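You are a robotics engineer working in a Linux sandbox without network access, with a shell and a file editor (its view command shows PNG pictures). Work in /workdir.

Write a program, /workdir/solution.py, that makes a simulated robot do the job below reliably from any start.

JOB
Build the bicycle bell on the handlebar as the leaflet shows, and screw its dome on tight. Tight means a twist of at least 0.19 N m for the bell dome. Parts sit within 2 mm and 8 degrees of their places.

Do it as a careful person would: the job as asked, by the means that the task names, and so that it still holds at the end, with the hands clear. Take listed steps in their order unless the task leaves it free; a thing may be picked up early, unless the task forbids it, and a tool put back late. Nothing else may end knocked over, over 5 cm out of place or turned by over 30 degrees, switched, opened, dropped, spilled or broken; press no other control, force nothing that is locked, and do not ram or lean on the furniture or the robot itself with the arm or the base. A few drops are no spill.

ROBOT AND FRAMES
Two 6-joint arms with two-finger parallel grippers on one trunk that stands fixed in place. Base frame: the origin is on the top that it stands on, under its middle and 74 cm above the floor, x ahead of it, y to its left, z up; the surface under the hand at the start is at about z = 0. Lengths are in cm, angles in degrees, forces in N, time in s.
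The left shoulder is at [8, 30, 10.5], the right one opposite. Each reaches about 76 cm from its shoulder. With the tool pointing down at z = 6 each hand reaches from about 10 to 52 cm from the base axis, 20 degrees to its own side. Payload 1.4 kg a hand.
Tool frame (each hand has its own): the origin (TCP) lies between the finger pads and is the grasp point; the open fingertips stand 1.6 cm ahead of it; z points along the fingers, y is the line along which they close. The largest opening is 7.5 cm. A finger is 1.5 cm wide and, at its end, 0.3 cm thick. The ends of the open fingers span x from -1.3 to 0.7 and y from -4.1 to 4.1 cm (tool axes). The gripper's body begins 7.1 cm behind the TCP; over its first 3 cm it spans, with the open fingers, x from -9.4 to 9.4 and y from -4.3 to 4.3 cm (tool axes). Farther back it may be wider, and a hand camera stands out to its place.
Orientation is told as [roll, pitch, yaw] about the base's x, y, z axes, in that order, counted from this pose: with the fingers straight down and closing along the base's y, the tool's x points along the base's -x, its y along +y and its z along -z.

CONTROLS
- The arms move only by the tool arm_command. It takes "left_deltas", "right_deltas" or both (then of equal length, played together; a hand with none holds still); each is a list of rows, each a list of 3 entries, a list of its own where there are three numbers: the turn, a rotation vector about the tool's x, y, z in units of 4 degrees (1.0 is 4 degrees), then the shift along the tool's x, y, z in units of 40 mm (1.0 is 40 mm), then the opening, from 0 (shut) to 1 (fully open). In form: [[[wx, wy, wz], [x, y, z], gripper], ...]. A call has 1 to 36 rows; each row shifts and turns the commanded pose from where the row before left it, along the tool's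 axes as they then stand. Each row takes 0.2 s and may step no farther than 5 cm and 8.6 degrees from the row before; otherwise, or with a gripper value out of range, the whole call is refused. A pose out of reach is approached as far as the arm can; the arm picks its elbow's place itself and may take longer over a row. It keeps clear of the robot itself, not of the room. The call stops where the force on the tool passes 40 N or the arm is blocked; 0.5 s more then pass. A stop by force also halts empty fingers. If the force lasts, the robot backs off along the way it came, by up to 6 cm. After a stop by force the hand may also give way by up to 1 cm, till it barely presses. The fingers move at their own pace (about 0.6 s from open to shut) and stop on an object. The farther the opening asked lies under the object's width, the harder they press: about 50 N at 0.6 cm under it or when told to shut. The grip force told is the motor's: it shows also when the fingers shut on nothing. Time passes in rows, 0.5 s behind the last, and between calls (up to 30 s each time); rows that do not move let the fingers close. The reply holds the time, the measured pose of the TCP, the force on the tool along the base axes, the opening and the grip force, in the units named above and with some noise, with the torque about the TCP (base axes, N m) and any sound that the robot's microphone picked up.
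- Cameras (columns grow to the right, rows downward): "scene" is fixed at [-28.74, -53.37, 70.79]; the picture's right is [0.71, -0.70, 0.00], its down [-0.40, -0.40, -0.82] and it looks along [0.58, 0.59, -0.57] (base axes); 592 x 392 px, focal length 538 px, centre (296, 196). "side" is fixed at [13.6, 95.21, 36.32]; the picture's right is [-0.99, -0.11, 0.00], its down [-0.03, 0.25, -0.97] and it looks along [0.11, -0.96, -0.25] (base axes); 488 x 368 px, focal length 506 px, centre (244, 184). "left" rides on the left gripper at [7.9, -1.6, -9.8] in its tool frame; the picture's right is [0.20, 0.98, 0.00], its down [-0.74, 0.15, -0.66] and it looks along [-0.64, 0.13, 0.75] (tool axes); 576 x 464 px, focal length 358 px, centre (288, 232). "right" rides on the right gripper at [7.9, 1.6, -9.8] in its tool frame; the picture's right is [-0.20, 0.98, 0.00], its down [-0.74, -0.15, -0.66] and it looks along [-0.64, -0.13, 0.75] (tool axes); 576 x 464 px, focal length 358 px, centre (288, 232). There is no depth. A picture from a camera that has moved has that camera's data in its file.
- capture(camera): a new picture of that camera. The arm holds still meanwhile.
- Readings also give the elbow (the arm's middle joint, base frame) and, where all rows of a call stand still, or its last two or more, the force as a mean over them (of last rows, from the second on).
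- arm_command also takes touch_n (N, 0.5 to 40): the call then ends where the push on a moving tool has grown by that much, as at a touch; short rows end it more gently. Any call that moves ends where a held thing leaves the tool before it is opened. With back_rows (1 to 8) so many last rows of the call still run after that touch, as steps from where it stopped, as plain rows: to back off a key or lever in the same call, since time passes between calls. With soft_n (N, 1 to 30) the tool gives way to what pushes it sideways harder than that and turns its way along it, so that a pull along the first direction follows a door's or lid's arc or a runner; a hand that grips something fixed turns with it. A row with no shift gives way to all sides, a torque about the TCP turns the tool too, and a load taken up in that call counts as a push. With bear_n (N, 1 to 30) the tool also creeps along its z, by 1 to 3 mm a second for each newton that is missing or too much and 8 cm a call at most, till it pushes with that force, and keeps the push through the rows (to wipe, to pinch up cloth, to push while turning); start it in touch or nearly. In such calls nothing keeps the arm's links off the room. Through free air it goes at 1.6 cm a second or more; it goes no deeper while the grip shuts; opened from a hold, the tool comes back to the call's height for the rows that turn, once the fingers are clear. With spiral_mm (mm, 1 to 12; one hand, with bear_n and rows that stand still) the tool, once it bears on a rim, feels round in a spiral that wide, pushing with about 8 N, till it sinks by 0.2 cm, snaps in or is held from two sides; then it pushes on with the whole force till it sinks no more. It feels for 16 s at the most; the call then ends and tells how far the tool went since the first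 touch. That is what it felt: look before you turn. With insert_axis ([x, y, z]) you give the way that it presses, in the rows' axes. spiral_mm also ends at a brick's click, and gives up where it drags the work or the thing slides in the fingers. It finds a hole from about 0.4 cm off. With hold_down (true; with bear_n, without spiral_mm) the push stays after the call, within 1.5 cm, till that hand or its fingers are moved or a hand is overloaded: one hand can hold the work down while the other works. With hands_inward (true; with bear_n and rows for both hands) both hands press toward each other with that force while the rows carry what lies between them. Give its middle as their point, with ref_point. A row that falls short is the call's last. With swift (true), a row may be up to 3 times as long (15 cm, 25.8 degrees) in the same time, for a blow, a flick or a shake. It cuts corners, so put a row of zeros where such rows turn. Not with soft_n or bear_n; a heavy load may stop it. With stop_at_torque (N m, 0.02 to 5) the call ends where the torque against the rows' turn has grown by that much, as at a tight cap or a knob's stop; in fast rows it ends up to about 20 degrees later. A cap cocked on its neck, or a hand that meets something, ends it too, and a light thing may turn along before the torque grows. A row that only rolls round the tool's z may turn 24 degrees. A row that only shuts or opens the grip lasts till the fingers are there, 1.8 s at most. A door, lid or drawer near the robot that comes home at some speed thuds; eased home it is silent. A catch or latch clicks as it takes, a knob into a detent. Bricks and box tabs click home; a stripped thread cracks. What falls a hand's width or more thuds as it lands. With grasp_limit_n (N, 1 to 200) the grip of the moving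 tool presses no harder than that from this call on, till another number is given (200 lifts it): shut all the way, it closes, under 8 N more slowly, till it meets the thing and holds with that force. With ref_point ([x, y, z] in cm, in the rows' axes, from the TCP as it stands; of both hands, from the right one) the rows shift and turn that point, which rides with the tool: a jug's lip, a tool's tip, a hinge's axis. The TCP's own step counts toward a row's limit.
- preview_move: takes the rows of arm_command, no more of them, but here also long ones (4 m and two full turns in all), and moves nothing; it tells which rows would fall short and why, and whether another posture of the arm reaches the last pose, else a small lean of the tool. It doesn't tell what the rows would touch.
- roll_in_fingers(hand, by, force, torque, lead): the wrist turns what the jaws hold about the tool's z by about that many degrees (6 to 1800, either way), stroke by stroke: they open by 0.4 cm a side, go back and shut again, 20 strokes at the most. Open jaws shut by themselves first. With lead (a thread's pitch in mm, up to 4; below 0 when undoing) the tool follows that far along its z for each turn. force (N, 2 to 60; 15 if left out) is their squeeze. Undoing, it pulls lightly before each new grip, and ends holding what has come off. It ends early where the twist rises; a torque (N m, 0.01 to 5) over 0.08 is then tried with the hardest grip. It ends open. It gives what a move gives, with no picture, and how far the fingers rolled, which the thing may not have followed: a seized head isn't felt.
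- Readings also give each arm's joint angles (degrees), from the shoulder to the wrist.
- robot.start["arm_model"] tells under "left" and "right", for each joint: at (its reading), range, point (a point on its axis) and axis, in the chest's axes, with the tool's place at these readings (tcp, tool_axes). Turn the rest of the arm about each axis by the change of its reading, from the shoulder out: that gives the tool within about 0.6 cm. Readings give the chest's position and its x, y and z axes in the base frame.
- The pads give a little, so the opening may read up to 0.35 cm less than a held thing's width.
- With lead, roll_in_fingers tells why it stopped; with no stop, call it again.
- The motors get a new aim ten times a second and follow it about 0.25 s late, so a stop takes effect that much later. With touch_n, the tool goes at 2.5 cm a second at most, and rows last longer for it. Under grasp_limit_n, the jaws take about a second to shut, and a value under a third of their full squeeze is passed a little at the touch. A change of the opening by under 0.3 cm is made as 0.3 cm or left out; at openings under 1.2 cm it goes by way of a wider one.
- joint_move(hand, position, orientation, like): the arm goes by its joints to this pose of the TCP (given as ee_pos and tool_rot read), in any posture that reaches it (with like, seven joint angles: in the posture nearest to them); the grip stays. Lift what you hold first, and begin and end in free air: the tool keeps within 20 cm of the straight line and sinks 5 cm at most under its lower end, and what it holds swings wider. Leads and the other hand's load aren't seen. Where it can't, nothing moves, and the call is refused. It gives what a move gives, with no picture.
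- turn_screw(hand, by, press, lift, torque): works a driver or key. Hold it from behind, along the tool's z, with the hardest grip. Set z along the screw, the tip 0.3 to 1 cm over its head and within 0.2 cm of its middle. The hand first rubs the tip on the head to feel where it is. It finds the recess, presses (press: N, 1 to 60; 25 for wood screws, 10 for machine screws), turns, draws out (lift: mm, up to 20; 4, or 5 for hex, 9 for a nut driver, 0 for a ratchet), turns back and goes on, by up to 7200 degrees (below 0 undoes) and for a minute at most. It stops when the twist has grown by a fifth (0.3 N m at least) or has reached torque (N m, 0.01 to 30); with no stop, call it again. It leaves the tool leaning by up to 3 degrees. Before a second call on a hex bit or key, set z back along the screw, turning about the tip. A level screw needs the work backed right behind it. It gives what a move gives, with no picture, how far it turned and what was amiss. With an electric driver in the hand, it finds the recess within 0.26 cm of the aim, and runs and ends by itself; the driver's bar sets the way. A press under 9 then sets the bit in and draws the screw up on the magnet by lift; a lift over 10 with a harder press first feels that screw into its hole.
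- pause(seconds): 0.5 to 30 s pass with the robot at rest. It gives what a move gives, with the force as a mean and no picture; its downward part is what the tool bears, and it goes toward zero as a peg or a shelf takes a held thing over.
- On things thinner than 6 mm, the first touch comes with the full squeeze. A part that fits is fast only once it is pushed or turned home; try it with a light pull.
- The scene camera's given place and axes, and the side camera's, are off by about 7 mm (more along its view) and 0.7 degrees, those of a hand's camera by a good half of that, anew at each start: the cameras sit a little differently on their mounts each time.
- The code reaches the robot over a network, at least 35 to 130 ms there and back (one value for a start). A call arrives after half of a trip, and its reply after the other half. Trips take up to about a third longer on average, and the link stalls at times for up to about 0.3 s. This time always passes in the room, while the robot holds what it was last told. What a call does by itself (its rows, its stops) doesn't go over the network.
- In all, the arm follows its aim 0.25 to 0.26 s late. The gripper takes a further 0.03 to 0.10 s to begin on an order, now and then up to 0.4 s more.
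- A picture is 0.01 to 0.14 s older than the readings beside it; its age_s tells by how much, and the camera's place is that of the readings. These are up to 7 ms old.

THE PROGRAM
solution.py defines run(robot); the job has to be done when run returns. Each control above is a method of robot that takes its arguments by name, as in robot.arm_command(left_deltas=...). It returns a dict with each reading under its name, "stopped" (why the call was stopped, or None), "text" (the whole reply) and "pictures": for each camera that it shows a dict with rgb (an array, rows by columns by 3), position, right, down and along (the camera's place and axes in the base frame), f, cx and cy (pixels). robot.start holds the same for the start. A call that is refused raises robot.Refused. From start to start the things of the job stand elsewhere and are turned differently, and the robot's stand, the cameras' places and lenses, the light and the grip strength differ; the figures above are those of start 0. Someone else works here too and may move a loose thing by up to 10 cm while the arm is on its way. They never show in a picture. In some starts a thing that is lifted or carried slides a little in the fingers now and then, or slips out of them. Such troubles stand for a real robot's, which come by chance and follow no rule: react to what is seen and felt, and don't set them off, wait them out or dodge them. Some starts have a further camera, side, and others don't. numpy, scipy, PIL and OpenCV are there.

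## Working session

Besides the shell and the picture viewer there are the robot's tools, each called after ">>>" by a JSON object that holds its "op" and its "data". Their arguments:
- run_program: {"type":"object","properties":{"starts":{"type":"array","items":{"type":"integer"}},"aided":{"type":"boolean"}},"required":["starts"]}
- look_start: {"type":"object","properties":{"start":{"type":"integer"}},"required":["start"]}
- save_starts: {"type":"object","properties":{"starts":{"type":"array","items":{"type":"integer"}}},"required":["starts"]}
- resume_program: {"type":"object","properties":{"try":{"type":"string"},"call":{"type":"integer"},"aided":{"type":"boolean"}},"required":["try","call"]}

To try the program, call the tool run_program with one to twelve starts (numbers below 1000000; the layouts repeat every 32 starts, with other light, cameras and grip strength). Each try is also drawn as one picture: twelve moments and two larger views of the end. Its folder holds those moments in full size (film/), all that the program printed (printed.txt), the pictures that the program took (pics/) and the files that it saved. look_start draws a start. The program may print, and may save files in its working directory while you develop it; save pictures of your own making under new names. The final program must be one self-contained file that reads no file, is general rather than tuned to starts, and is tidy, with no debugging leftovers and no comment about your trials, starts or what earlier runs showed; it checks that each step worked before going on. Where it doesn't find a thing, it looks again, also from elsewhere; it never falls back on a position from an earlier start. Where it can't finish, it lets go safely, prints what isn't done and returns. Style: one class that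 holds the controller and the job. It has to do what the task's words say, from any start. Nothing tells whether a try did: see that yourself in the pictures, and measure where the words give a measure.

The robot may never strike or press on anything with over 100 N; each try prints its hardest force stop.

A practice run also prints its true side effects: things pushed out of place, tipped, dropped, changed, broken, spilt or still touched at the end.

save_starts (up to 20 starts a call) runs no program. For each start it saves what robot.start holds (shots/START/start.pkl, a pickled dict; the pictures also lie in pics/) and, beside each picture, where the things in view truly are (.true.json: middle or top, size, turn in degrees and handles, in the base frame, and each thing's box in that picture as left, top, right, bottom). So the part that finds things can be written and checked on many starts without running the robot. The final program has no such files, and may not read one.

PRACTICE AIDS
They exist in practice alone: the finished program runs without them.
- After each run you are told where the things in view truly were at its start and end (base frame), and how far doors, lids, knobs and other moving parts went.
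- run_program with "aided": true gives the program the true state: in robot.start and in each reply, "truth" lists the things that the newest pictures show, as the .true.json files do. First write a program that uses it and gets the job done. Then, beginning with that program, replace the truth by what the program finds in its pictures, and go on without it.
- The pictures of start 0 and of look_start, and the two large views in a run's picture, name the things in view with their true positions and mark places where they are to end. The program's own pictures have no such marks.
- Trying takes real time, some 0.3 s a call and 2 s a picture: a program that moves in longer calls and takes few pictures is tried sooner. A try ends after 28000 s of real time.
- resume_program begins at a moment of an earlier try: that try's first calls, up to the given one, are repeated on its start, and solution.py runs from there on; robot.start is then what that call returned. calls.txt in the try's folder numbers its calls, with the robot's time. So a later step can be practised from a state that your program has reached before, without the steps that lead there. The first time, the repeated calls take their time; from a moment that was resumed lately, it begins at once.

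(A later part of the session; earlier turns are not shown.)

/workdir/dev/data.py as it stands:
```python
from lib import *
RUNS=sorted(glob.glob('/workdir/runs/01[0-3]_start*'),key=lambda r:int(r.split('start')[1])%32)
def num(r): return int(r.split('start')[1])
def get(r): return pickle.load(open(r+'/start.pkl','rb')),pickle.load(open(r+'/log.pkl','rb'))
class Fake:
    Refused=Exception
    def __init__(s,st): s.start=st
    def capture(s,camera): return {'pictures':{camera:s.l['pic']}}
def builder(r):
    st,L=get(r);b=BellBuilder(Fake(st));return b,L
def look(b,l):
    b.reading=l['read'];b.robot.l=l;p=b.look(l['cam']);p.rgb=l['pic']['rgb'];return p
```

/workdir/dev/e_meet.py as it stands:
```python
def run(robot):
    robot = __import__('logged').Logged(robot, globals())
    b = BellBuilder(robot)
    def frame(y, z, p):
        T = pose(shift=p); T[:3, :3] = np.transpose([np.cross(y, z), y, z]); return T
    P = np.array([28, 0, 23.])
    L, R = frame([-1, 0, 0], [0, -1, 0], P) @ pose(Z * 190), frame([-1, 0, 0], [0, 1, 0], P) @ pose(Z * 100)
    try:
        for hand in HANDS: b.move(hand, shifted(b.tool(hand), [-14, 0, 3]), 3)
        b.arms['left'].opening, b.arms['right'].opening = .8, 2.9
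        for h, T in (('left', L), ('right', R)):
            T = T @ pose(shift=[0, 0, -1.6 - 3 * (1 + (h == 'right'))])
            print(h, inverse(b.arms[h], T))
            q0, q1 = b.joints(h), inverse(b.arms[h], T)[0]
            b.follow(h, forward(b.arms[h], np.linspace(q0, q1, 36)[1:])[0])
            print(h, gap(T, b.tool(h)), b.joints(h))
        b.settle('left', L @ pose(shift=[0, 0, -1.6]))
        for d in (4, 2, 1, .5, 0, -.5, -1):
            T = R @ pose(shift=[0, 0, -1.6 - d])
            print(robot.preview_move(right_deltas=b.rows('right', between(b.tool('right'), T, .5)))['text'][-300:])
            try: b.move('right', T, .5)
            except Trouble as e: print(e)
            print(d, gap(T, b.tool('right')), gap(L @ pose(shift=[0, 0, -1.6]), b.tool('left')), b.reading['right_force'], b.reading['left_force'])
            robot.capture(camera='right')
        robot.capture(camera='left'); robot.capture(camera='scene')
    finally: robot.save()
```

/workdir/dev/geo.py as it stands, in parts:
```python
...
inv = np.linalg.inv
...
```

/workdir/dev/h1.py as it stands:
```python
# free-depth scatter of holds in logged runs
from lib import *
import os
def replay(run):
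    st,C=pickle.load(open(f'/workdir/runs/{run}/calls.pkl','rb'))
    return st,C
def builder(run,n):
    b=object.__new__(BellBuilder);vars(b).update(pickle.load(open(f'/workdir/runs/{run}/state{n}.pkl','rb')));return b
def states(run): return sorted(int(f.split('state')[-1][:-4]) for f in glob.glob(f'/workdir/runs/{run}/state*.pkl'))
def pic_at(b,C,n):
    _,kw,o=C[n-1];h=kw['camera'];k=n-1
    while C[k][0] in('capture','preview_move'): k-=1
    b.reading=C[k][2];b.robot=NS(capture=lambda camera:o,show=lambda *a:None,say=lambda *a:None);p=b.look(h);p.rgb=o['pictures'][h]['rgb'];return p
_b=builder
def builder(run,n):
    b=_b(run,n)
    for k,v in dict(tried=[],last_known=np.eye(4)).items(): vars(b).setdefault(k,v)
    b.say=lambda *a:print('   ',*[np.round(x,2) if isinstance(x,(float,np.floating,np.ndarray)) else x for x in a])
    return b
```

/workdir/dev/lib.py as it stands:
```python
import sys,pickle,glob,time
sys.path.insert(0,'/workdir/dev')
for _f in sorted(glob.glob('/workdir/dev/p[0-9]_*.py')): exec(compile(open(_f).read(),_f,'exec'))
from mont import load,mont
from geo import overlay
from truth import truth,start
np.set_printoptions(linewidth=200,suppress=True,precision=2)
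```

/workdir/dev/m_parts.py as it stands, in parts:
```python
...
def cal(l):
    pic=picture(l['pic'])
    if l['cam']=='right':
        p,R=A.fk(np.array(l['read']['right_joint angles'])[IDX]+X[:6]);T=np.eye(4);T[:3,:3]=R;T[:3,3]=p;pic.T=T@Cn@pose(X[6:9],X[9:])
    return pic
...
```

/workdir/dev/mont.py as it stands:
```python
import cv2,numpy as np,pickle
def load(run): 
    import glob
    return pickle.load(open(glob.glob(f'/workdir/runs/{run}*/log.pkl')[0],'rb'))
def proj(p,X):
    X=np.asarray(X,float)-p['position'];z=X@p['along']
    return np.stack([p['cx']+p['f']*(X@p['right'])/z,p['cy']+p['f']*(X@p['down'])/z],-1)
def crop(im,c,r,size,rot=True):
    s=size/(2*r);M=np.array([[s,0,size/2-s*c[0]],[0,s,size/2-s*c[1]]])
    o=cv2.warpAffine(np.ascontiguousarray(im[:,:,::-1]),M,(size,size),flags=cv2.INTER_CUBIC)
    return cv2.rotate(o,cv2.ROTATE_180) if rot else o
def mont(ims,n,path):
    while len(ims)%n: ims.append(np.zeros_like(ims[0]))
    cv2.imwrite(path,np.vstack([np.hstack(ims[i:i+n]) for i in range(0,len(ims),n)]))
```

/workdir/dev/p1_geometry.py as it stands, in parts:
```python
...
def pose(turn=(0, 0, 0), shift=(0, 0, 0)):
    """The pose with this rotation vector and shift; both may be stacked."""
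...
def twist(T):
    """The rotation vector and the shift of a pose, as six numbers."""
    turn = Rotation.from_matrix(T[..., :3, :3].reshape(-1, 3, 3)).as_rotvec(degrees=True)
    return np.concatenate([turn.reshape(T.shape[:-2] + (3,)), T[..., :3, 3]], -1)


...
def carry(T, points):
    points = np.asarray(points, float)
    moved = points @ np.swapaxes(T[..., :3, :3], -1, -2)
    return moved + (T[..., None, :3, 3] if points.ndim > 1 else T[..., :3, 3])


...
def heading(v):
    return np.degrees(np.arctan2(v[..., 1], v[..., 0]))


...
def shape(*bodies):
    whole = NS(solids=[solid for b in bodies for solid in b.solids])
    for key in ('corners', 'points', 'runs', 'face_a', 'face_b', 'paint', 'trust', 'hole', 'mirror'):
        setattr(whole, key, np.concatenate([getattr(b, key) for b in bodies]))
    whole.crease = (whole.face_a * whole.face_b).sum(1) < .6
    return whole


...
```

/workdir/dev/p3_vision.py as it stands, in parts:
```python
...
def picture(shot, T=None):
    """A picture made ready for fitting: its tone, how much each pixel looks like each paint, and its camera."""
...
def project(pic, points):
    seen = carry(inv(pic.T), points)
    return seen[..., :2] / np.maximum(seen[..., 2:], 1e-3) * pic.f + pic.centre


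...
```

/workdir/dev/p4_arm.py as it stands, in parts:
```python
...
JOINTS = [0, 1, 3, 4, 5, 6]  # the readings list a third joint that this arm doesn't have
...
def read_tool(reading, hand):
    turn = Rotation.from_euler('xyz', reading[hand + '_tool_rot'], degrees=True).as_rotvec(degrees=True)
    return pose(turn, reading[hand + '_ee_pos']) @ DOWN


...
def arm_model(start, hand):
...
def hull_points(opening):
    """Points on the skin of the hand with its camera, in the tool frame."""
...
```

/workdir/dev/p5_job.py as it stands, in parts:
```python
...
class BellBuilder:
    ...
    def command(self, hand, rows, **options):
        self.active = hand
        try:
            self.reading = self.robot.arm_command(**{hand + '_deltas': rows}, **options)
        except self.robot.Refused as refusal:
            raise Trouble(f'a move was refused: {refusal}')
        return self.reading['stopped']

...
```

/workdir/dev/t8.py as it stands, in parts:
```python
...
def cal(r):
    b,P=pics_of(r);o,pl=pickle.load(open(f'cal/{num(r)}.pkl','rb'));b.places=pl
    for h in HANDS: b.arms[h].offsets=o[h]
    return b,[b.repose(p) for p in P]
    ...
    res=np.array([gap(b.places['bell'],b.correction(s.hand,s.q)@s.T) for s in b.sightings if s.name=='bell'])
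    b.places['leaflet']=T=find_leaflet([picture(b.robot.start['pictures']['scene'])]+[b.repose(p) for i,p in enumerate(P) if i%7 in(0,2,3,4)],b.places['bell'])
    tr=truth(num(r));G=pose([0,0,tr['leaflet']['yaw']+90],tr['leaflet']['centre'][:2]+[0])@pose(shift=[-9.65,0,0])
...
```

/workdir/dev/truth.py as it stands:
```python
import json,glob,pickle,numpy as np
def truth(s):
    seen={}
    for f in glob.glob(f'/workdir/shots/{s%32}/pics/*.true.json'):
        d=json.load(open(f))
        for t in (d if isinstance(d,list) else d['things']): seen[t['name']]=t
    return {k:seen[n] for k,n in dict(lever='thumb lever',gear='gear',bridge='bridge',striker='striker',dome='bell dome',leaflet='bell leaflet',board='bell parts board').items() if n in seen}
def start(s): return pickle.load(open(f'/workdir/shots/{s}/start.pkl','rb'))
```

View /tmp/a.png

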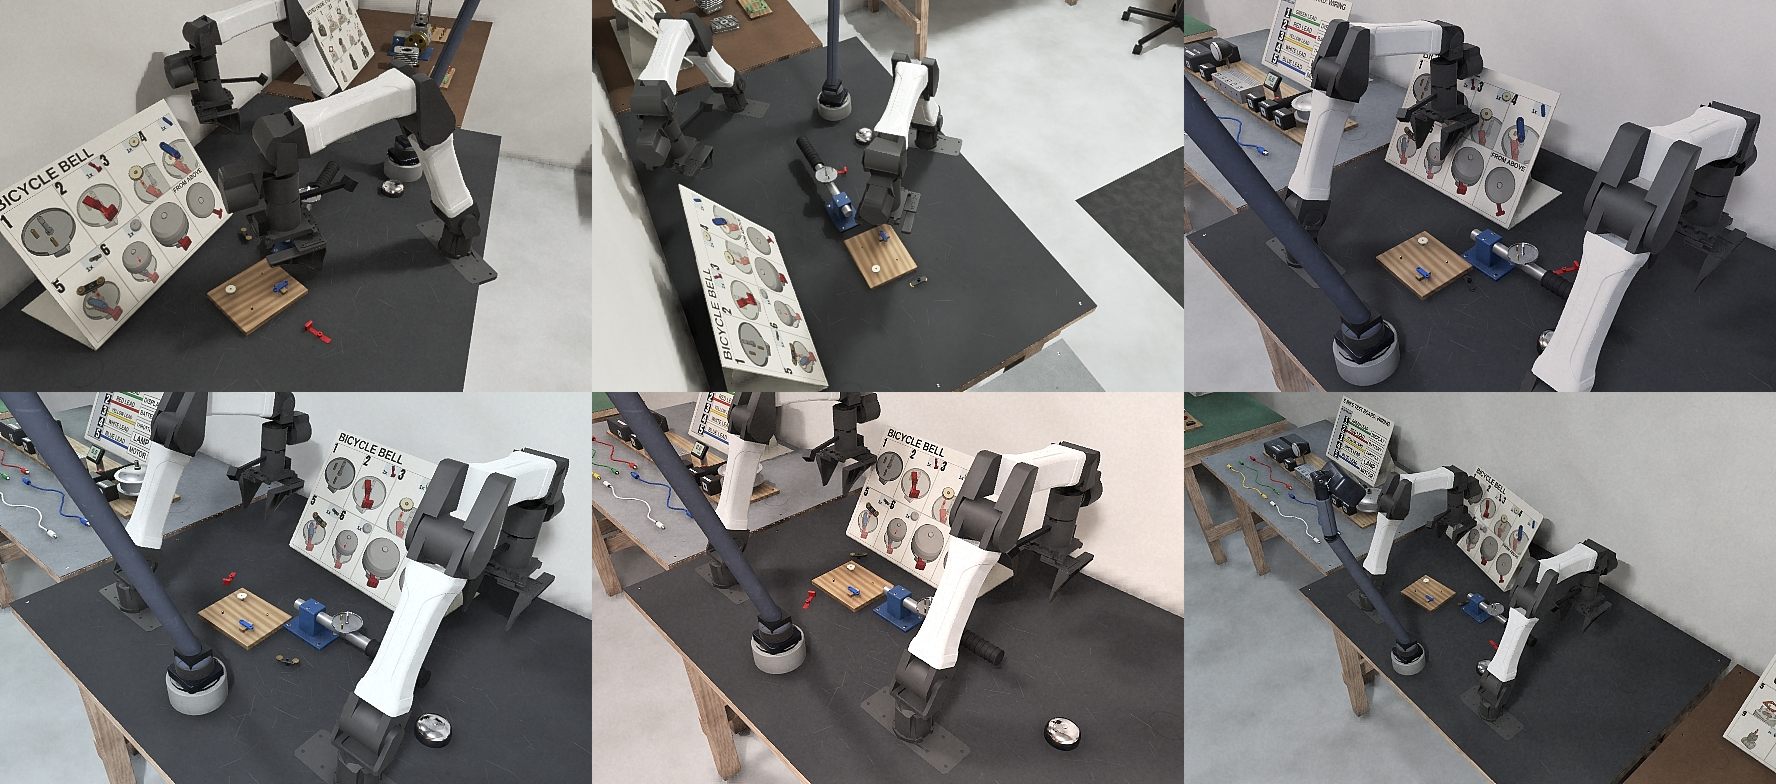

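View /workdir/runs/033_start77/film.png

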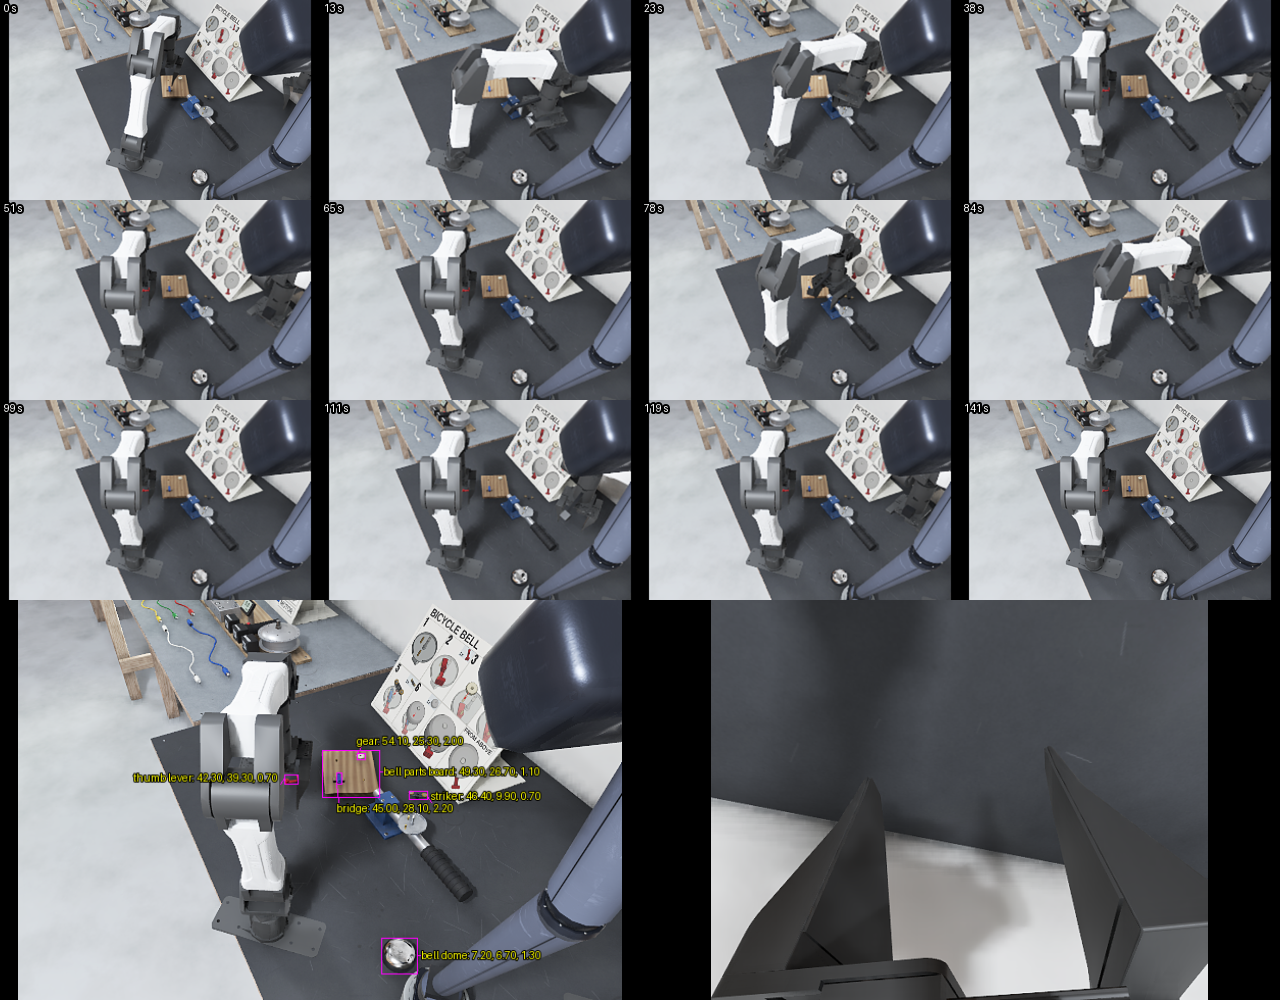

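```bash
cd /workdir/dev; cat t8.py | head -40; cat > w1.py <<'E'
from lib import *
import t8
ims=[]
for r in (45,51,32,37,57,40,33,34,35,36,38,39):
    try: b,pics=t8.cal(r)
    except Exception as e: print(r,e);continue
    st=start(r%32);bell=b.places['bell']
    g=np.mgrid[70:-60:-.33,80:-80:-.33];P=np.c_[g[0].ravel(),g[1].ravel(),np.full(g[0].size,-7.3)];W=carry(bell,P)
    sh=st['pictures']['scene'];p=picture(sh);px=project(p,W).reshape(g[0].shape+(2,)).astype(np.float32)
    im=cv2.remap(sh['rgb'][:,:,::-1].copy(),px,None,cv2.INTER_LINEAR)
    for x in (30,35,40,-30): cv2.line(im,(0,int((70-x)/.33)),(im.shape[1],int((70-x)/.33)),(0,255,0) if x!=35 else (0,0,255))
    cv2.putText(im,f'{r%32} yaw {heading(bell[:3,0]):.0f} at {bell[:2,3].round()}',(3,14),0,.5,(0,255,255));ims.append(im)
mont(ims,4,'/tmp/a.png')
E
./py w1.py
```

```text
from data import *
M=pickle.load(open('mounts.pkl','rb'))
def pics_of(r):
    b,L=builder(r)
    for h in HANDS: b.arms[h].mount=M[r][0][h]
    P=[]
    for l in L:
        p=look(b,l);p.tag=l['tag'];P.append(p)
    return b,P
def cal(r):
    b,P=pics_of(r);o,pl=pickle.load(open(f'cal/{num(r)}.pkl','rb'));b.places=pl
    for h in HANDS: b.arms[h].offsets=o[h]
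    return b,[b.repose(p) for p in P]
if __name__=='__main__':
  for r in RUNS[int(sys.argv[1])::2]:
    b,P=pics_of(r);t=time.time()
    for p in P:
        if p.tag=='survey':
            for n in('bell','board'): b.sight(n,p)
    t1=time.time();b.calibrate();t2=time.time()
    res=np.array([gap(b.places['bell'],b.correction(s.hand,s.q)@s.T) for s in b.sightings if s.name=='bell'])
    b.places['leaflet']=T=find_leaflet([picture(b.robot.start['pictures']['scene'])]+[b.repose(p) for i,p in enumerate(P) if i%7 in(0,2,3,4)],b.places['bell'])
    tr=truth(num(r));G=pose([0,0,tr['leaflet']['yaw']+90],tr['leaflet']['centre'][:2]+[0])@pose(shift=[-9.65,0,0])
    print(num(r),f'{t1-t:.0f} {t2-t1:.0f}s',len(res),np.sqrt((res**2).mean(0)),'bell',twist(b.places['bell'])[2:5].round(1),'board',(b.places['board'][:2,3]-tr['board']['centre'][:2]).round(1) if 'board' in b.places and 'board' in tr else None,'leaf',twist(inv(G)@T)[2:5].round(1),twist(inv(b.places['bell'])@G)[2:5].round(0))
    pickle.dump(({h:b.arms[h].offsets for h in HANDS},b.places),open(f'cal/{num(r)}.pkl','wb'))
45 unsupported operand type(s) for +: 'int' and 'str'
51 unsupported operand type(s) for +: 'int' and 'str'
32 unsupported operand type(s) for +: 'int' and 'str'
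37 unsupported operand type(s) for +: 'int' and 'str'
57 unsupported operand type(s) for +: 'int' and 'str'
40 unsupported operand type(s) for +: 'int' and 'str'
33 unsupported operand type(s) for +: 'int' and 'str'
34 unsupported operand type(s) for +: 'int' and 'str'
35 unsupported operand type(s) for +: 'int' and 'str'
36 unsupported operand type(s) for +: 'int' and 'str'
38 unsupported operand type(s) for +: 'int' and 'str'
39 unsupported operand type(s) for +: 'int' and 'str'Traceback (most recent call last):
  File "/workdir/dev/w1.py", line 13, in <module>
    mont(ims,4,'/tmp/a.png')
    ~~~~^^^^^^^^^^^^^^^^^^^^
  File "/workdir/dev/mont.py", line 14, in mont
    cv2.imwrite(path,np.vstack([np.hstack(ims[i:i+n]) for i in range(0,len(ims),n)]))
                     ~~~~~~~~~^^^^^^^^^^^^^^^^^^^^^^^^^^^^^^^^^^^^^^^^^^^^^^^^^^^^^^
    return _nx.concatenate(arrs, 0, dtype=dtype, casting=casting)
           ~~~~~~~~~~~~~~~^^^^^^^^^^^^^^^^^^^^^^^^^^^^^^^^^^^^^^^
ValueError: need at least one array to concatenate
```

View /tmp/a.png

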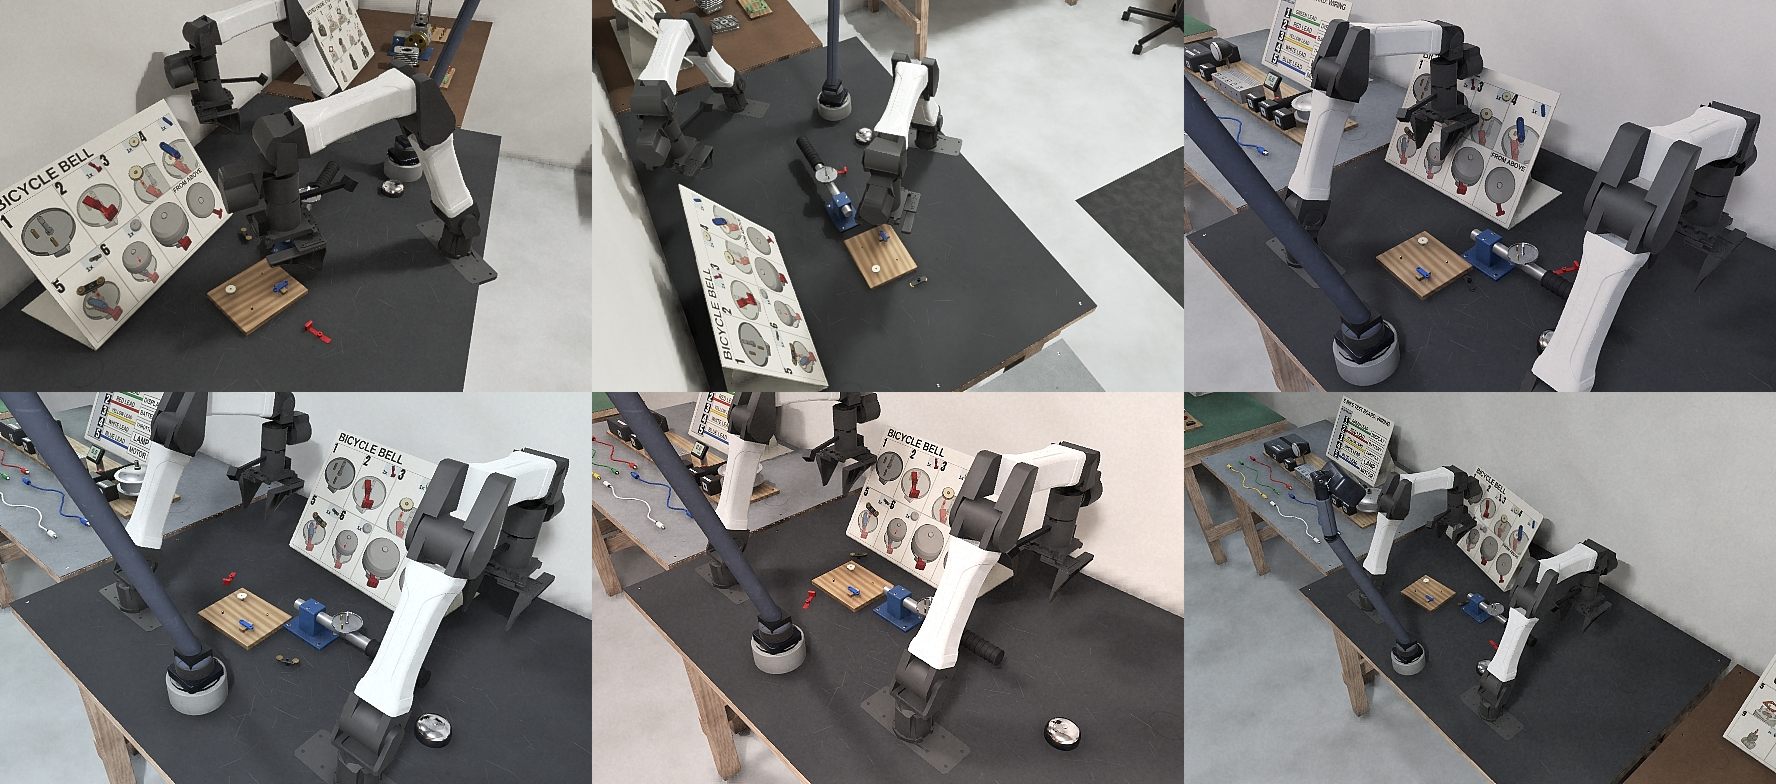

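```bash
cd /workdir/dev; cat data.py; cat > w1.py <<'E'
from lib import *
ims=[]
for r in (45,51,32,37,57,40,33,34,35,36,38,39):
    o,pl=pickle.load(open(f'cal/{r}.pkl','rb'))
    st=start(r%32);bell=pl['bell']
    g=np.mgrid[70:-60:-.33,80:-80:-.33];P=np.c_[g[0].ravel(),g[1].ravel(),np.full(g[0].size,-7.3)];W=carry(bell,P)
    sh=st['pictures']['scene'];p=picture(sh);px=project(p,W).reshape(g[0].shape+(2,)).astype(np.float32)
    im=cv2.remap(sh['rgb'][:,:,::-1].copy(),px,None,cv2.INTER_LINEAR)
    for x in (30,35,40,-30): cv2.line(im,(0,int((70-x)/.33)),(im.shape[1],int((70-x)/.33)),(0,255,0) if x!=35 else (0,0,255))
    cv2.putText(im,f'{r%32} yaw {heading(bell[:3,0]):.0f} at {bell[:2,3].round()}',(3,14),0,.5,(0,255,255));ims.append(im)
mont(ims,4,'/tmp/a.png')
for r in range(32,64):
    o,pl=pickle.load(open(f'cal/{r}.pkl','rb'));print(r%32,twist(pl['bell'])[2:5].round(1),twist(inv(pl['bell'])@pl['leaflet'])[2:5].round(0))
E
./py w1.py
```

```text
from lib import *
RUNS=sorted(glob.glob('/workdir/runs/01[0-3]_start*'),key=lambda r:int(r.split('start')[1])%32)
def num(r): return int(r.split('start')[1])
def get(r): return pickle.load(open(r+'/start.pkl','rb')),pickle.load(open(r+'/log.pkl','rb'))
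class Fake:
    Refused=Exception
    def __init__(s,st): s.start=st
    def capture(s,camera): return {'pictures':{camera:s.l['pic']}}
def builder(r):
    st,L=get(r);b=BellBuilder(Fake(st));return b,L
def look(b,l):
    b.reading=l['read'];b.robot.l=l;p=b.look(l['cam']);p.rgb=l['pic']['rgb'];return pTraceback (most recent call last):
  File "/workdir/dev/w1.py", line 4, in <module>
    o,pl=pickle.load(open(f'cal/{r}.pkl','rb'))
                     ~~~~^^^^^^^^^^^^^^^^^^^^^
FileNotFoundError: [Errno 2] No such file or directory: 'cal/45.pkl'
```

View /tmp/a.png

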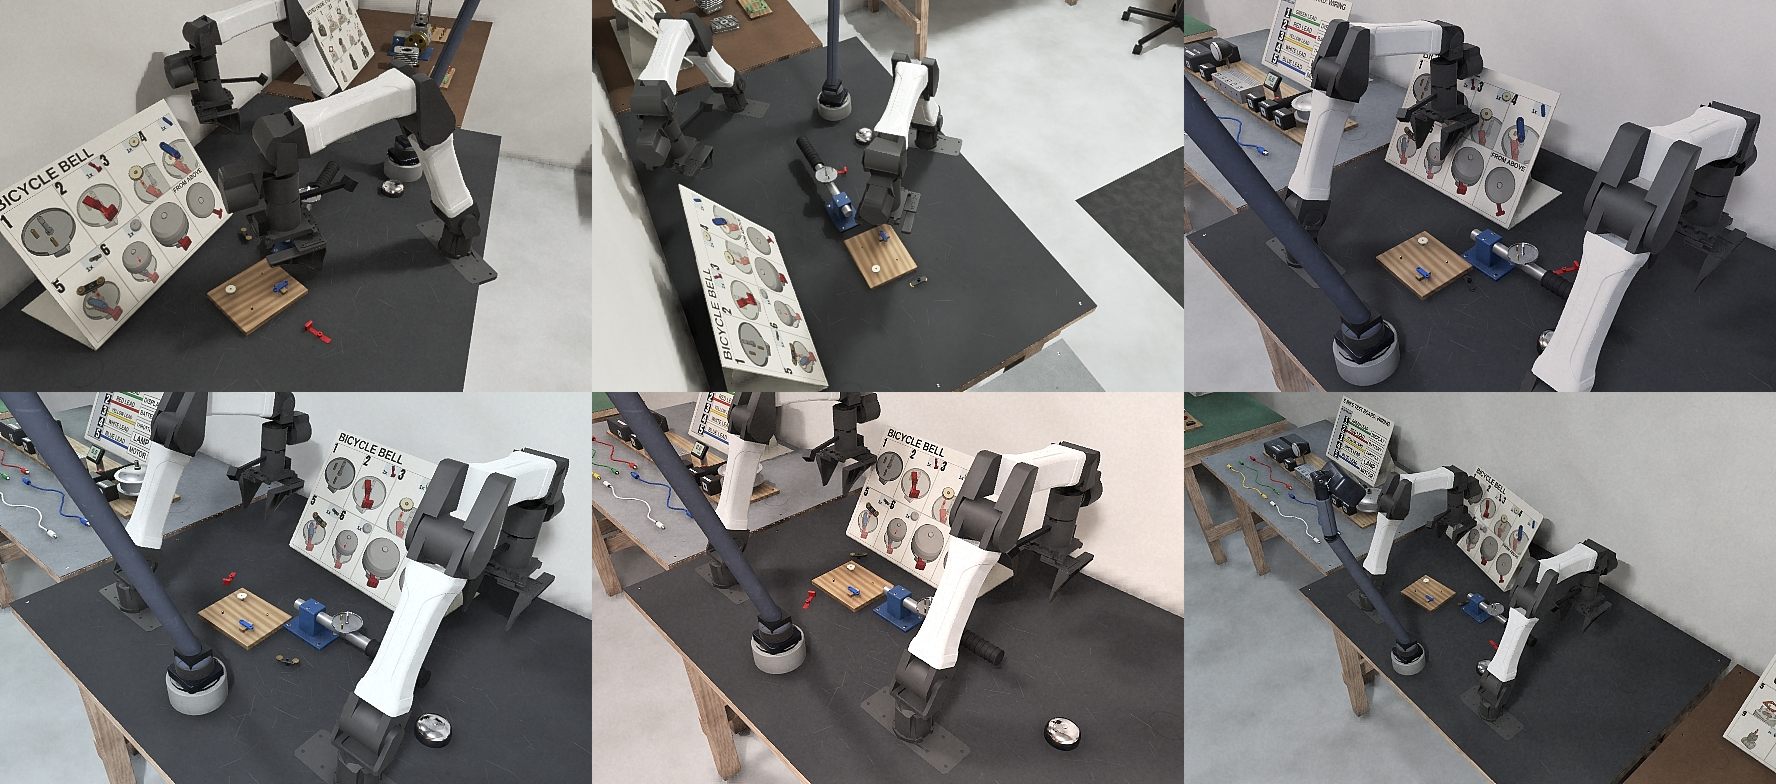

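```bash
cd /workdir/dev; ls cal; ls -d ../runs/01[0-3]*; cat > w1.py <<'E'
from lib import *
ims=[];C={int(f[4:-4])%32:pickle.load(open(f,'rb'))[1] for f in glob.glob('cal/*.pkl')}
for r in [r for r in (13,19,0,5,25,8,1,2,3,4,6,7,9) if r in C][:12]:
    pl=C[r]
    st=start(r%32);bell=pl['bell']
    g=np.mgrid[70:-60:-.33,80:-80:-.33];P=np.c_[g[0].ravel(),g[1].ravel(),np.full(g[0].size,-7.3)];W=carry(bell,P)
    sh=st['pictures']['scene'];p=picture(sh);px=project(p,W).reshape(g[0].shape+(2,)).astype(np.float32)
    im=cv2.remap(sh['rgb'][:,:,::-1].copy(),px,None,cv2.INTER_LINEAR)
    for x in (30,35,40,-30): cv2.line(im,(0,int((70-x)/.33)),(im.shape[1],int((70-x)/.33)),(0,255,0) if x!=35 else (0,0,255))
    cv2.putText(im,f'{r%32} yaw {heading(bell[:3,0]):.0f} at {bell[:2,3].round()}',(3,14),0,.5,(0,255,255));ims.append(im)
mont(ims,4,'/tmp/a.png')
for r in sorted(C):
    pl=C[r];print(r%32,twist(pl['bell'])[2:5].round(1),twist(inv(pl['bell'])@pl['leaflet'])[2:5].round(0))
E
./py w1.py
```

```text
0.pkl
13.pkl
32.pkl
33.pkl
34.pkl
35.pkl
36.pkl
37.pkl
38.pkl
39.pkl
40.pkl
41.pkl
42.pkl
43.pkl
44.pkl
46.pkl
47.pkl
48.pkl
49.pkl
50.pkl
51.pkl
52.pkl
53.pkl
54.pkl
55.pkl
56.pkl
57.pkl
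58.pkl
59.pkl
60.pkl
61.pkl
62.pkl
63.pkl
places0.pkl
places13.pkl
places32.pkl
places33.pkl
places34.pkl
places35.pkl
places36.pkl
places37.pkl
places38.pkl
places39.pkl
places40.pkl
places41.pkl
places42.pkl
places43.pkl
places44.pkl
places46.pkl
places47.pkl
places48.pkl
places49.pkl
places50.pkl
places51.pkl
places52.pkl
places53.pkl
places54.pkl
places55.pkl
places56.pkl
places57.pkl
places58.pkl
places59.pkl
places60.pkl
places61.pkl
places62.pkl
places63.pkl
spot0.pkl
spot13.pkl
spot32.pkl
spot33.pkl
spot34.pkl
spot35.pkl
spot36.pkl
spot37.pkl
spot38.pkl
spot39.pkl
spot40.pkl
spot41.pkl
spot42.pkl
spot43.pkl
spot44.pkl
spot46.pkl
spot47.pkl
spot48.pkl
spot49.pkl
spot50.pkl
spot51.pkl
spot52.pkl
spot53.pkl
spot54.pkl
spot55.pkl
spot56.pkl
spot57.pkl
spot58.pkl
spot59.pkl
spot60.pkl
spot61.pkl
spot62.pkl
spot63.pkl
../runs/010_start0
../runs/010_start13
../runs/011_start32
../runs/011_start33
../runs/011_start34
../runs/011_start35
../runs/011_start36
../runs/011_start37
../runs/011_start38
../runs/011_start39
../runs/011_start40
../runs/011_start41
../runs/011_start42
../runs/012_start43
../runs/012_start44
../runs/012_start46
../runs/012_start47
../runs/012_start48
../runs/012_start49
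../runs/012_start50
../runs/012_start51
../runs/012_start52
../runs/012_start53
../runs/012_start54
../runs/013_start55
../runs/013_start56
../runs/013_start57
../runs/013_start58
../runs/013_start59
../runs/013_start60
../runs/013_start61
../runs/013_start62
../runs/013_start63Traceback (most recent call last):
  File "/workdir/dev/w1.py", line 2, in <module>
    ims=[];C={int(f[4:-4])%32:pickle.load(open(f,'rb'))[1] for f in glob.glob('cal/*.pkl')}
              ~~~^^^^^^^^^
ValueError: invalid literal for int() with base 10: 'places52'
```

```bash
cd /workdir/dev; sed -i "s#glob.glob('cal/\*.pkl')#glob.glob('cal/[0-9]*.pkl')#" w1.py; ./py w1.py && echo ok
```

```text
0 [ 0.2 29.8 -6. ] [ 2. 10. 32.]
1 [ 0.5 24.4 -0.8] [ 2. 20. 10.]
2 [-0.8 30.1 -6.3] [12. 17. 24.]
3 [ -0.9  29.8 -16.5] [14. 16. 22.]
4 [ 0.9 30.3 -5.7] [-12.  18.  28.]
5 [  0.8  24.3 -11. ] [-4. 18. 14.]
6 [ -0.7  31.  -16.2] [ 6. 14. 24.]
7 [-1.9 29.2 -6.2] [ 8. 19. 28.]
8 [ 0.4 30.5 -5.7] [-12.  18.  32.]
9 [  1.4  31.2 -10.5] [14. 18. 20.]
10 [-1.7 21.  -5.8] [-0. 17. 30.]
11 [-0.3 29.6 -1. ] [-2. 20. 14.]
12 [ 0.9 30.6 -6. ] [ 2. 23. 20.]
13 [-44.3  31.    9.8] [-6. 20. 26.]
14 [-0.3 30.1 -6.1] [ 8. 22. 14.]
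15 [ -1.2  30.3 -16.2] [-8. 14. 22.]
16 [  0.2  31.5 -16. ] [-2. 12. 26.]
17 [ -0.4  30.8 -11. ] [ 8. 19. 14.]
18 [-1.2 31.1 -6.1] [ 6. 19. 10.]
19 [-44.   30.7   9.4] [-8. 20. 24.]
20 [ 1.3 30.8 -5.3] [-8. 14. 32.]
21 [ 1.7 30.  -0.6] [ 4. 11. 14.]
22 [ 0.  30.8 -6.2] [-8. 19. 18.]
23 [ -0.6  30.5 -16.1] [-2. 14. 26.]
24 [-0.1 25.4 -5.9] [-8. 13. 14.]
25 [ -1.2  25.2 -16.3] [-4. 13. 22.]
26 [  1.8  30.9 -15.3] [ 4. 13. 26.]
27 [ -1.5  29.9 -11.5] [ 8. 16. 20.]
28 [-1.2 30.5 -6.4] [-4. 15. 30.]
29 [ -0.3  30.2 -15.9] [ 6. 15. 14.]
30 [  0.7  30.3 -15.9] [ 0. 10. 24.]
31 [-0.5 30.  -6.3] [16. 16. 24.]
ok
```

View /tmp/a.png

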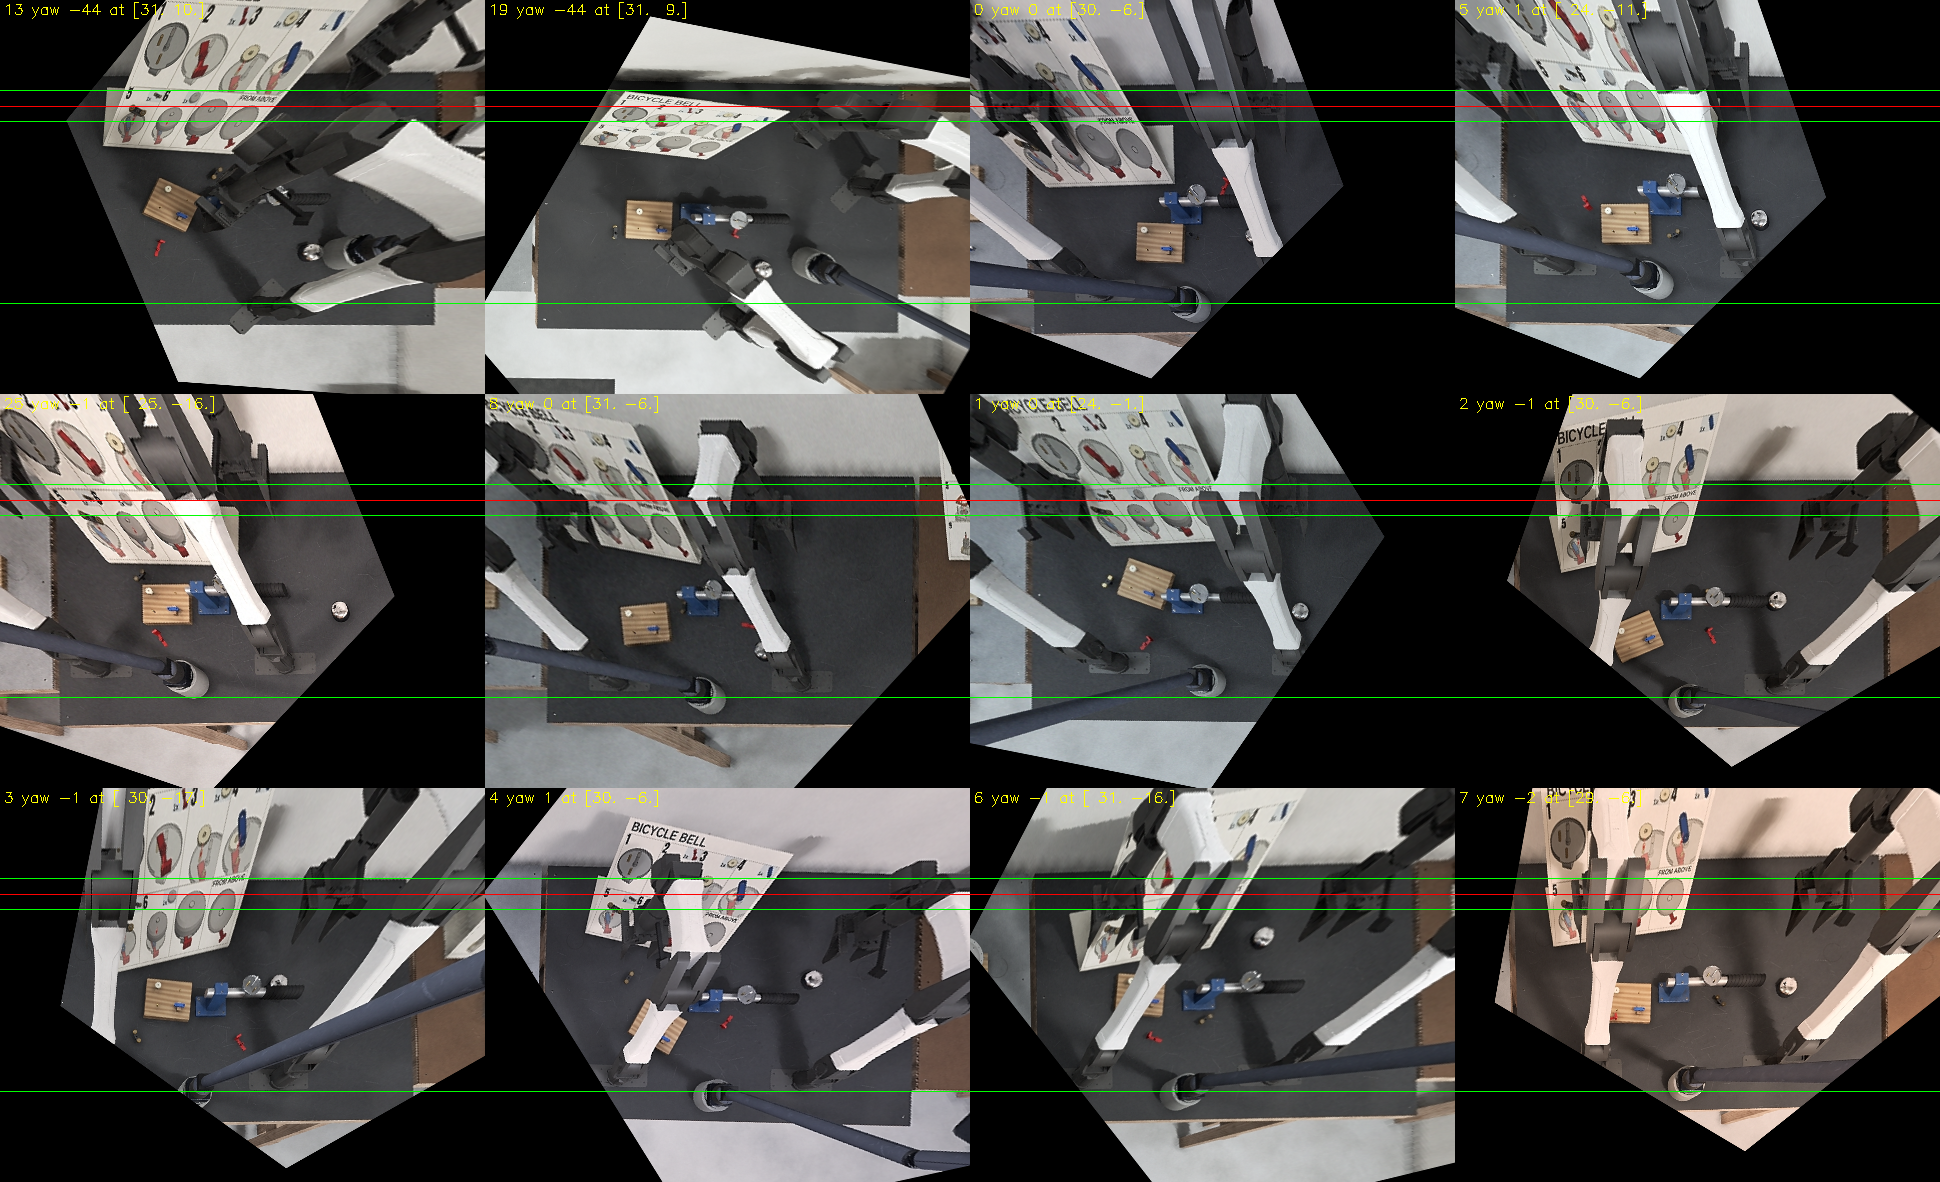

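```bash
cd /workdir/dev; cat > w2.py <<'E'
from h1 import *
st,C=replay('033_start77')
bell=pose([0,0,-44.3],[31,9.8,7.3])
for n in (29,31,61,62):
    name,kw,o=C[n-1]
    if name!='arm_command': continue
    T=read_tool(o,'right');print(n,len(kw.get('right_deltas',[])),o['stopped'],o['right_ee_pos'],o['right_tool_rot'],o['right_force'],o['right_elbow'],o['right_joint angles'])
    print('  tcp',carry(inv(bell),T[:3,3]),'hull',carry(inv(bell)@T,hull_points(7.5)).max(0),'elbow',carry(inv(bell),o['right_elbow']))
    arm=arm_model(st,'right');q=np.array(o['right_joint angles'])[JOINTS]
print(arm.points,arm.axes,arm.at)
T=read_tool(st,'right');print('start',carry(inv(bell)@T,hull_points(7.5)).max(0))
E
./py w2.py; python crops.py 2>&1 | head -3; cat crops.py; grep -n "" ../runs/033_start77/calls.txt | sed -n 26,36p
```

```text
29 19 None [20.65, -43.49, 13.39] [-1.9, -1.4, 37.4] [0.3, -0.2, 0.0] [1.71, -27.4, 36.02] [-31.3, -15.4, 0.0, 115.7, 77.5, 89.4, -68.6]
  tcp [ 29.81 -45.37   6.09] hull [ 35.96 -35.54  30.38] elbow [  5.02 -47.08  28.72]
31 10 stopped in row 5 (right hand): the arm was blocked; the commanded pose is now the measured one [25.36, -43.35, 14.06] [-1.4, -2.1, 22.3] [-1.0, 0.6, 0.3] [5.99, -30.0, 36.81] [-27.0, -4.4, 0.0, 104.9, 77.0, 89.3, -49.2]
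  tcp [ 33.08 -41.98   6.76] hull [ 40.78 -31.69  31.11] elbow [  9.9  -45.95  29.51]
62 10 stopped in row 6 (right hand): the arm was blocked (forearm on something outside); the commanded pose is now the measured one [23.55, -41.95, 15.09] [3.2, 2.0, 14.5] [0.8, -0.3, 1.1] [6.7, -30.29, 36.91] [-27.2, -2.7, 0.0, 101.9, 84.5, 88.9, -41.7]
  tcp [ 30.81 -42.24   7.79] hull [ 40.26 -31.81  31.91] elbow [ 10.61 -45.66  29.61]
[[  6.   -30.     6.41]
 [  7.96 -29.58  10.5 ]
 [ 19.34 -27.17  34.2 ]
 [ 43.98 -21.94  35.55]
 [ 47.65 -21.16  28.05]
 [ 43.69 -21.98  24.63]] [[ 0.    0.    1.  ]
 [-0.21  0.98  0.  ]
 [-0.21  0.98  0.  ]
 [-0.21  0.98  0.  ]
 [-0.98 -0.21  0.03]
 [-0.03  0.   -1.  ]] [11.98 26.15 74.55 80.83 89.56 11.86]
start [38.01 -7.16 28.34]
Traceback (most recent call last):
  File "/workdir/dev/crops.py", line 12, in <module>
    ims+=[0*ims[0]]*(-len(ims)%4)
# python crops.py RUN:call[,call..] ... : enlarged crops round the fingertips
import sys,pickle,numpy as np,cv2
from mont import mont
ims=[]
for a in sys.argv[1:]:
    run,ns=a.split(':');st,C=pickle.load(open(f'/workdir/runs/{run}/calls.pkl','rb'))
    off=int(open(f'/workdir/runs/{run}/calls.txt').read().strip().split('\n')[-1].split()[0])-len(C)
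    for n in map(int,ns.split(',')):
        _,kw,o=C[n-1-off];h=kw['camera'];rgb=o['pictures'][h]['rgb'];cx=288;cy=200
        im=((rgb/255.)**.7*255).astype(np.uint8)[cy-110:cy+90,cx-100:cx+100][::-1,::-1,::-1]
        im=cv2.resize(im,(450,450),interpolation=cv2.INTER_CUBIC);cv2.putText(im,f'{run[-2:]} #{n}',(3,14),0,.5,(0,255,255));ims.append(im)
ims+=[0*ims[0]]*(-len(ims)%4)
cv2.imwrite('/tmp/a.png',np.vstack([np.hstack(ims[i:i+4]) for i in range(0,len(ims),4)]))
26:26 48.3 s capture
27:27 51.4 s arm_command
28:28 51.5 s capture
29:29 65.4 s arm_command
30:30 65.5 s capture
31:31 67.8 s arm_command
32:32 68.5 s arm_command
33:33 69.4 s arm_command
34:34 71.6 s arm_command
35:35 74.5 s arm_command
36:36 74.6 s capture
```

```bash
cd /workdir/runs; for r in 033_start* 032_start*; do echo $r $(grep "anchor bell" $r/log.txt | awk '{print $5}' | sort -n | awk '{a[NR]=$1} END{print NR, a[1],a[2],a[3],a[int(NR/4)],a[int(NR/2)],a[NR]}'); done; cat 033_start80/printed.txt; grep -n "anchor bell" 033_start80/log.txt | awk '$6<0.33' | head -50
```

```text
033_start106 34 0.31 0.39 0.39 0.49 0.55 0.7
033_start71 35 0.35 0.36 0.4 0.43 0.56 0.69
033_start73 45 0.27 0.3 0.3 0.38 0.48 0.69
033_start77 0
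033_start80 44 0.0 0.16 0.16 0.29 0.43 0.58
033_start83 44 0.07 0.2 0.22 0.29 0.52 0.68
033_start84 42 0.33 0.42 0.45 0.58 0.66 0.76
033_start93 29 0.44 0.47 0.48 0.55 0.63 0.74
032_start32 28 0.32 0.36 0.41 0.47 0.62 0.71
032_start41 19 0.27 0.27 0.27 0.28 0.5 0.7
032_start55 81 0.36 0.36 0.4 0.47 0.5 0.6
 318.5 #224 TROUBLE the base of the bell is not to be seen
 368.0 #267 TROUBLE the base of the bell is not to be seen
 412.0 #312 TROUBLE the base of the bell is not to be seen
 454.8 #355 TROUBLE the base of the bell is not to be seen
 545.0 #430 TROUBLE the base of the bell is not to be seen
 571.3 #443 TROUBLE the bridge is no longer where it was
 652.8 #512 TROUBLE the base of the bell is not to be seen
 699.7 #554 TROUBLE the base of the bell is not to be seen
 776.9 #630 TROUBLE the base of the bell is not to be seen
Stopped: the bridge could not be put on. Not done: bridge, striker, dome.
19:  88.2 #32 anchor bell 0.0 0.0 [ 0.  0. -0.  0.  0.  0.]
118: 311.2 #214 anchor bell 0.29 0.8 [ 0.52 -0.15  0.44 -0.07  0.1  -0.17]
121: 312.5 #216 anchor bell 0.32 0.84 [-0.   -0.13  0.13 -0.03  0.07  0.03]
124: 314.9 #219 anchor bell 0.31 0.7 [-0.28  0.75 -0.35  0.05 -0.08  0.1 ]
127: 318.5 #224 anchor bell 0.24 0.69 [-0.05 -0.22  0.16 -0.05  0.03  0.06]
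144: 363.3 #261 anchor bell 0.31 0.83 [ 0.2   0.53  0.18 -0.06 -0.01 -0.02]
147: 368.0 #267 anchor bell 0.24 0.68 [-0.03 -0.04 -0.06  0.02  0.02 -0.03]
167: 409.6 #309 anchor bell 0.29 0.69 [-0.04 -0.24  0.16 -0.01  0.06 -0.  ]
171: 412.0 #312 anchor bell 0.17 0.68 [ 0.02 -0.47 -0.49 -0.06  0.16 -0.23]
191: 454.8 #355 anchor bell 0.18 0.68 [ 0.06 -0.64 -0.3   0.03  0.08 -0.15]
220: 540.1 #424 anchor bell 0.3 0.81 [ 0.34 -0.11  0.31 -0.14  0.02 -0.12]
223: 545.0 #430 anchor bell 0.16 0.69 [ 0.29  0.5  -0.4   0.01  0.12 -0.14]
260: 646.3 #503 anchor bell 0.28 0.81 [ 0.5  -0.26  0.42 -0.12  0.11 -0.16]
263: 648.2 #506 anchor bell 0.29 0.84 [-0.   -0.08  0.1  -0.01  0.05  0.  ]
266: 652.8 #512 anchor bell 0.16 0.69 [-0.4   0.07 -0.57  0.    0.06 -0.04]
283: 697.2 #551 anchor bell 0.29 0.82 [ 0.5  -0.11  0.41 -0.14  0.09 -0.13]
286: 699.7 #554 anchor bell 0.23 0.7 [-0.36  0.14 -0.46  0.06  0.07 -0.01]
316: 772.2 #624 anchor bell 0.3 0.81 [ 0.18  0.65  0.05 -0.05  0.01 -0.04]
319: 776.9 #630 anchor bell 0.17 0.7 [ 0.1  -0.09  0.02 -0.    0.02 -0.01]
```

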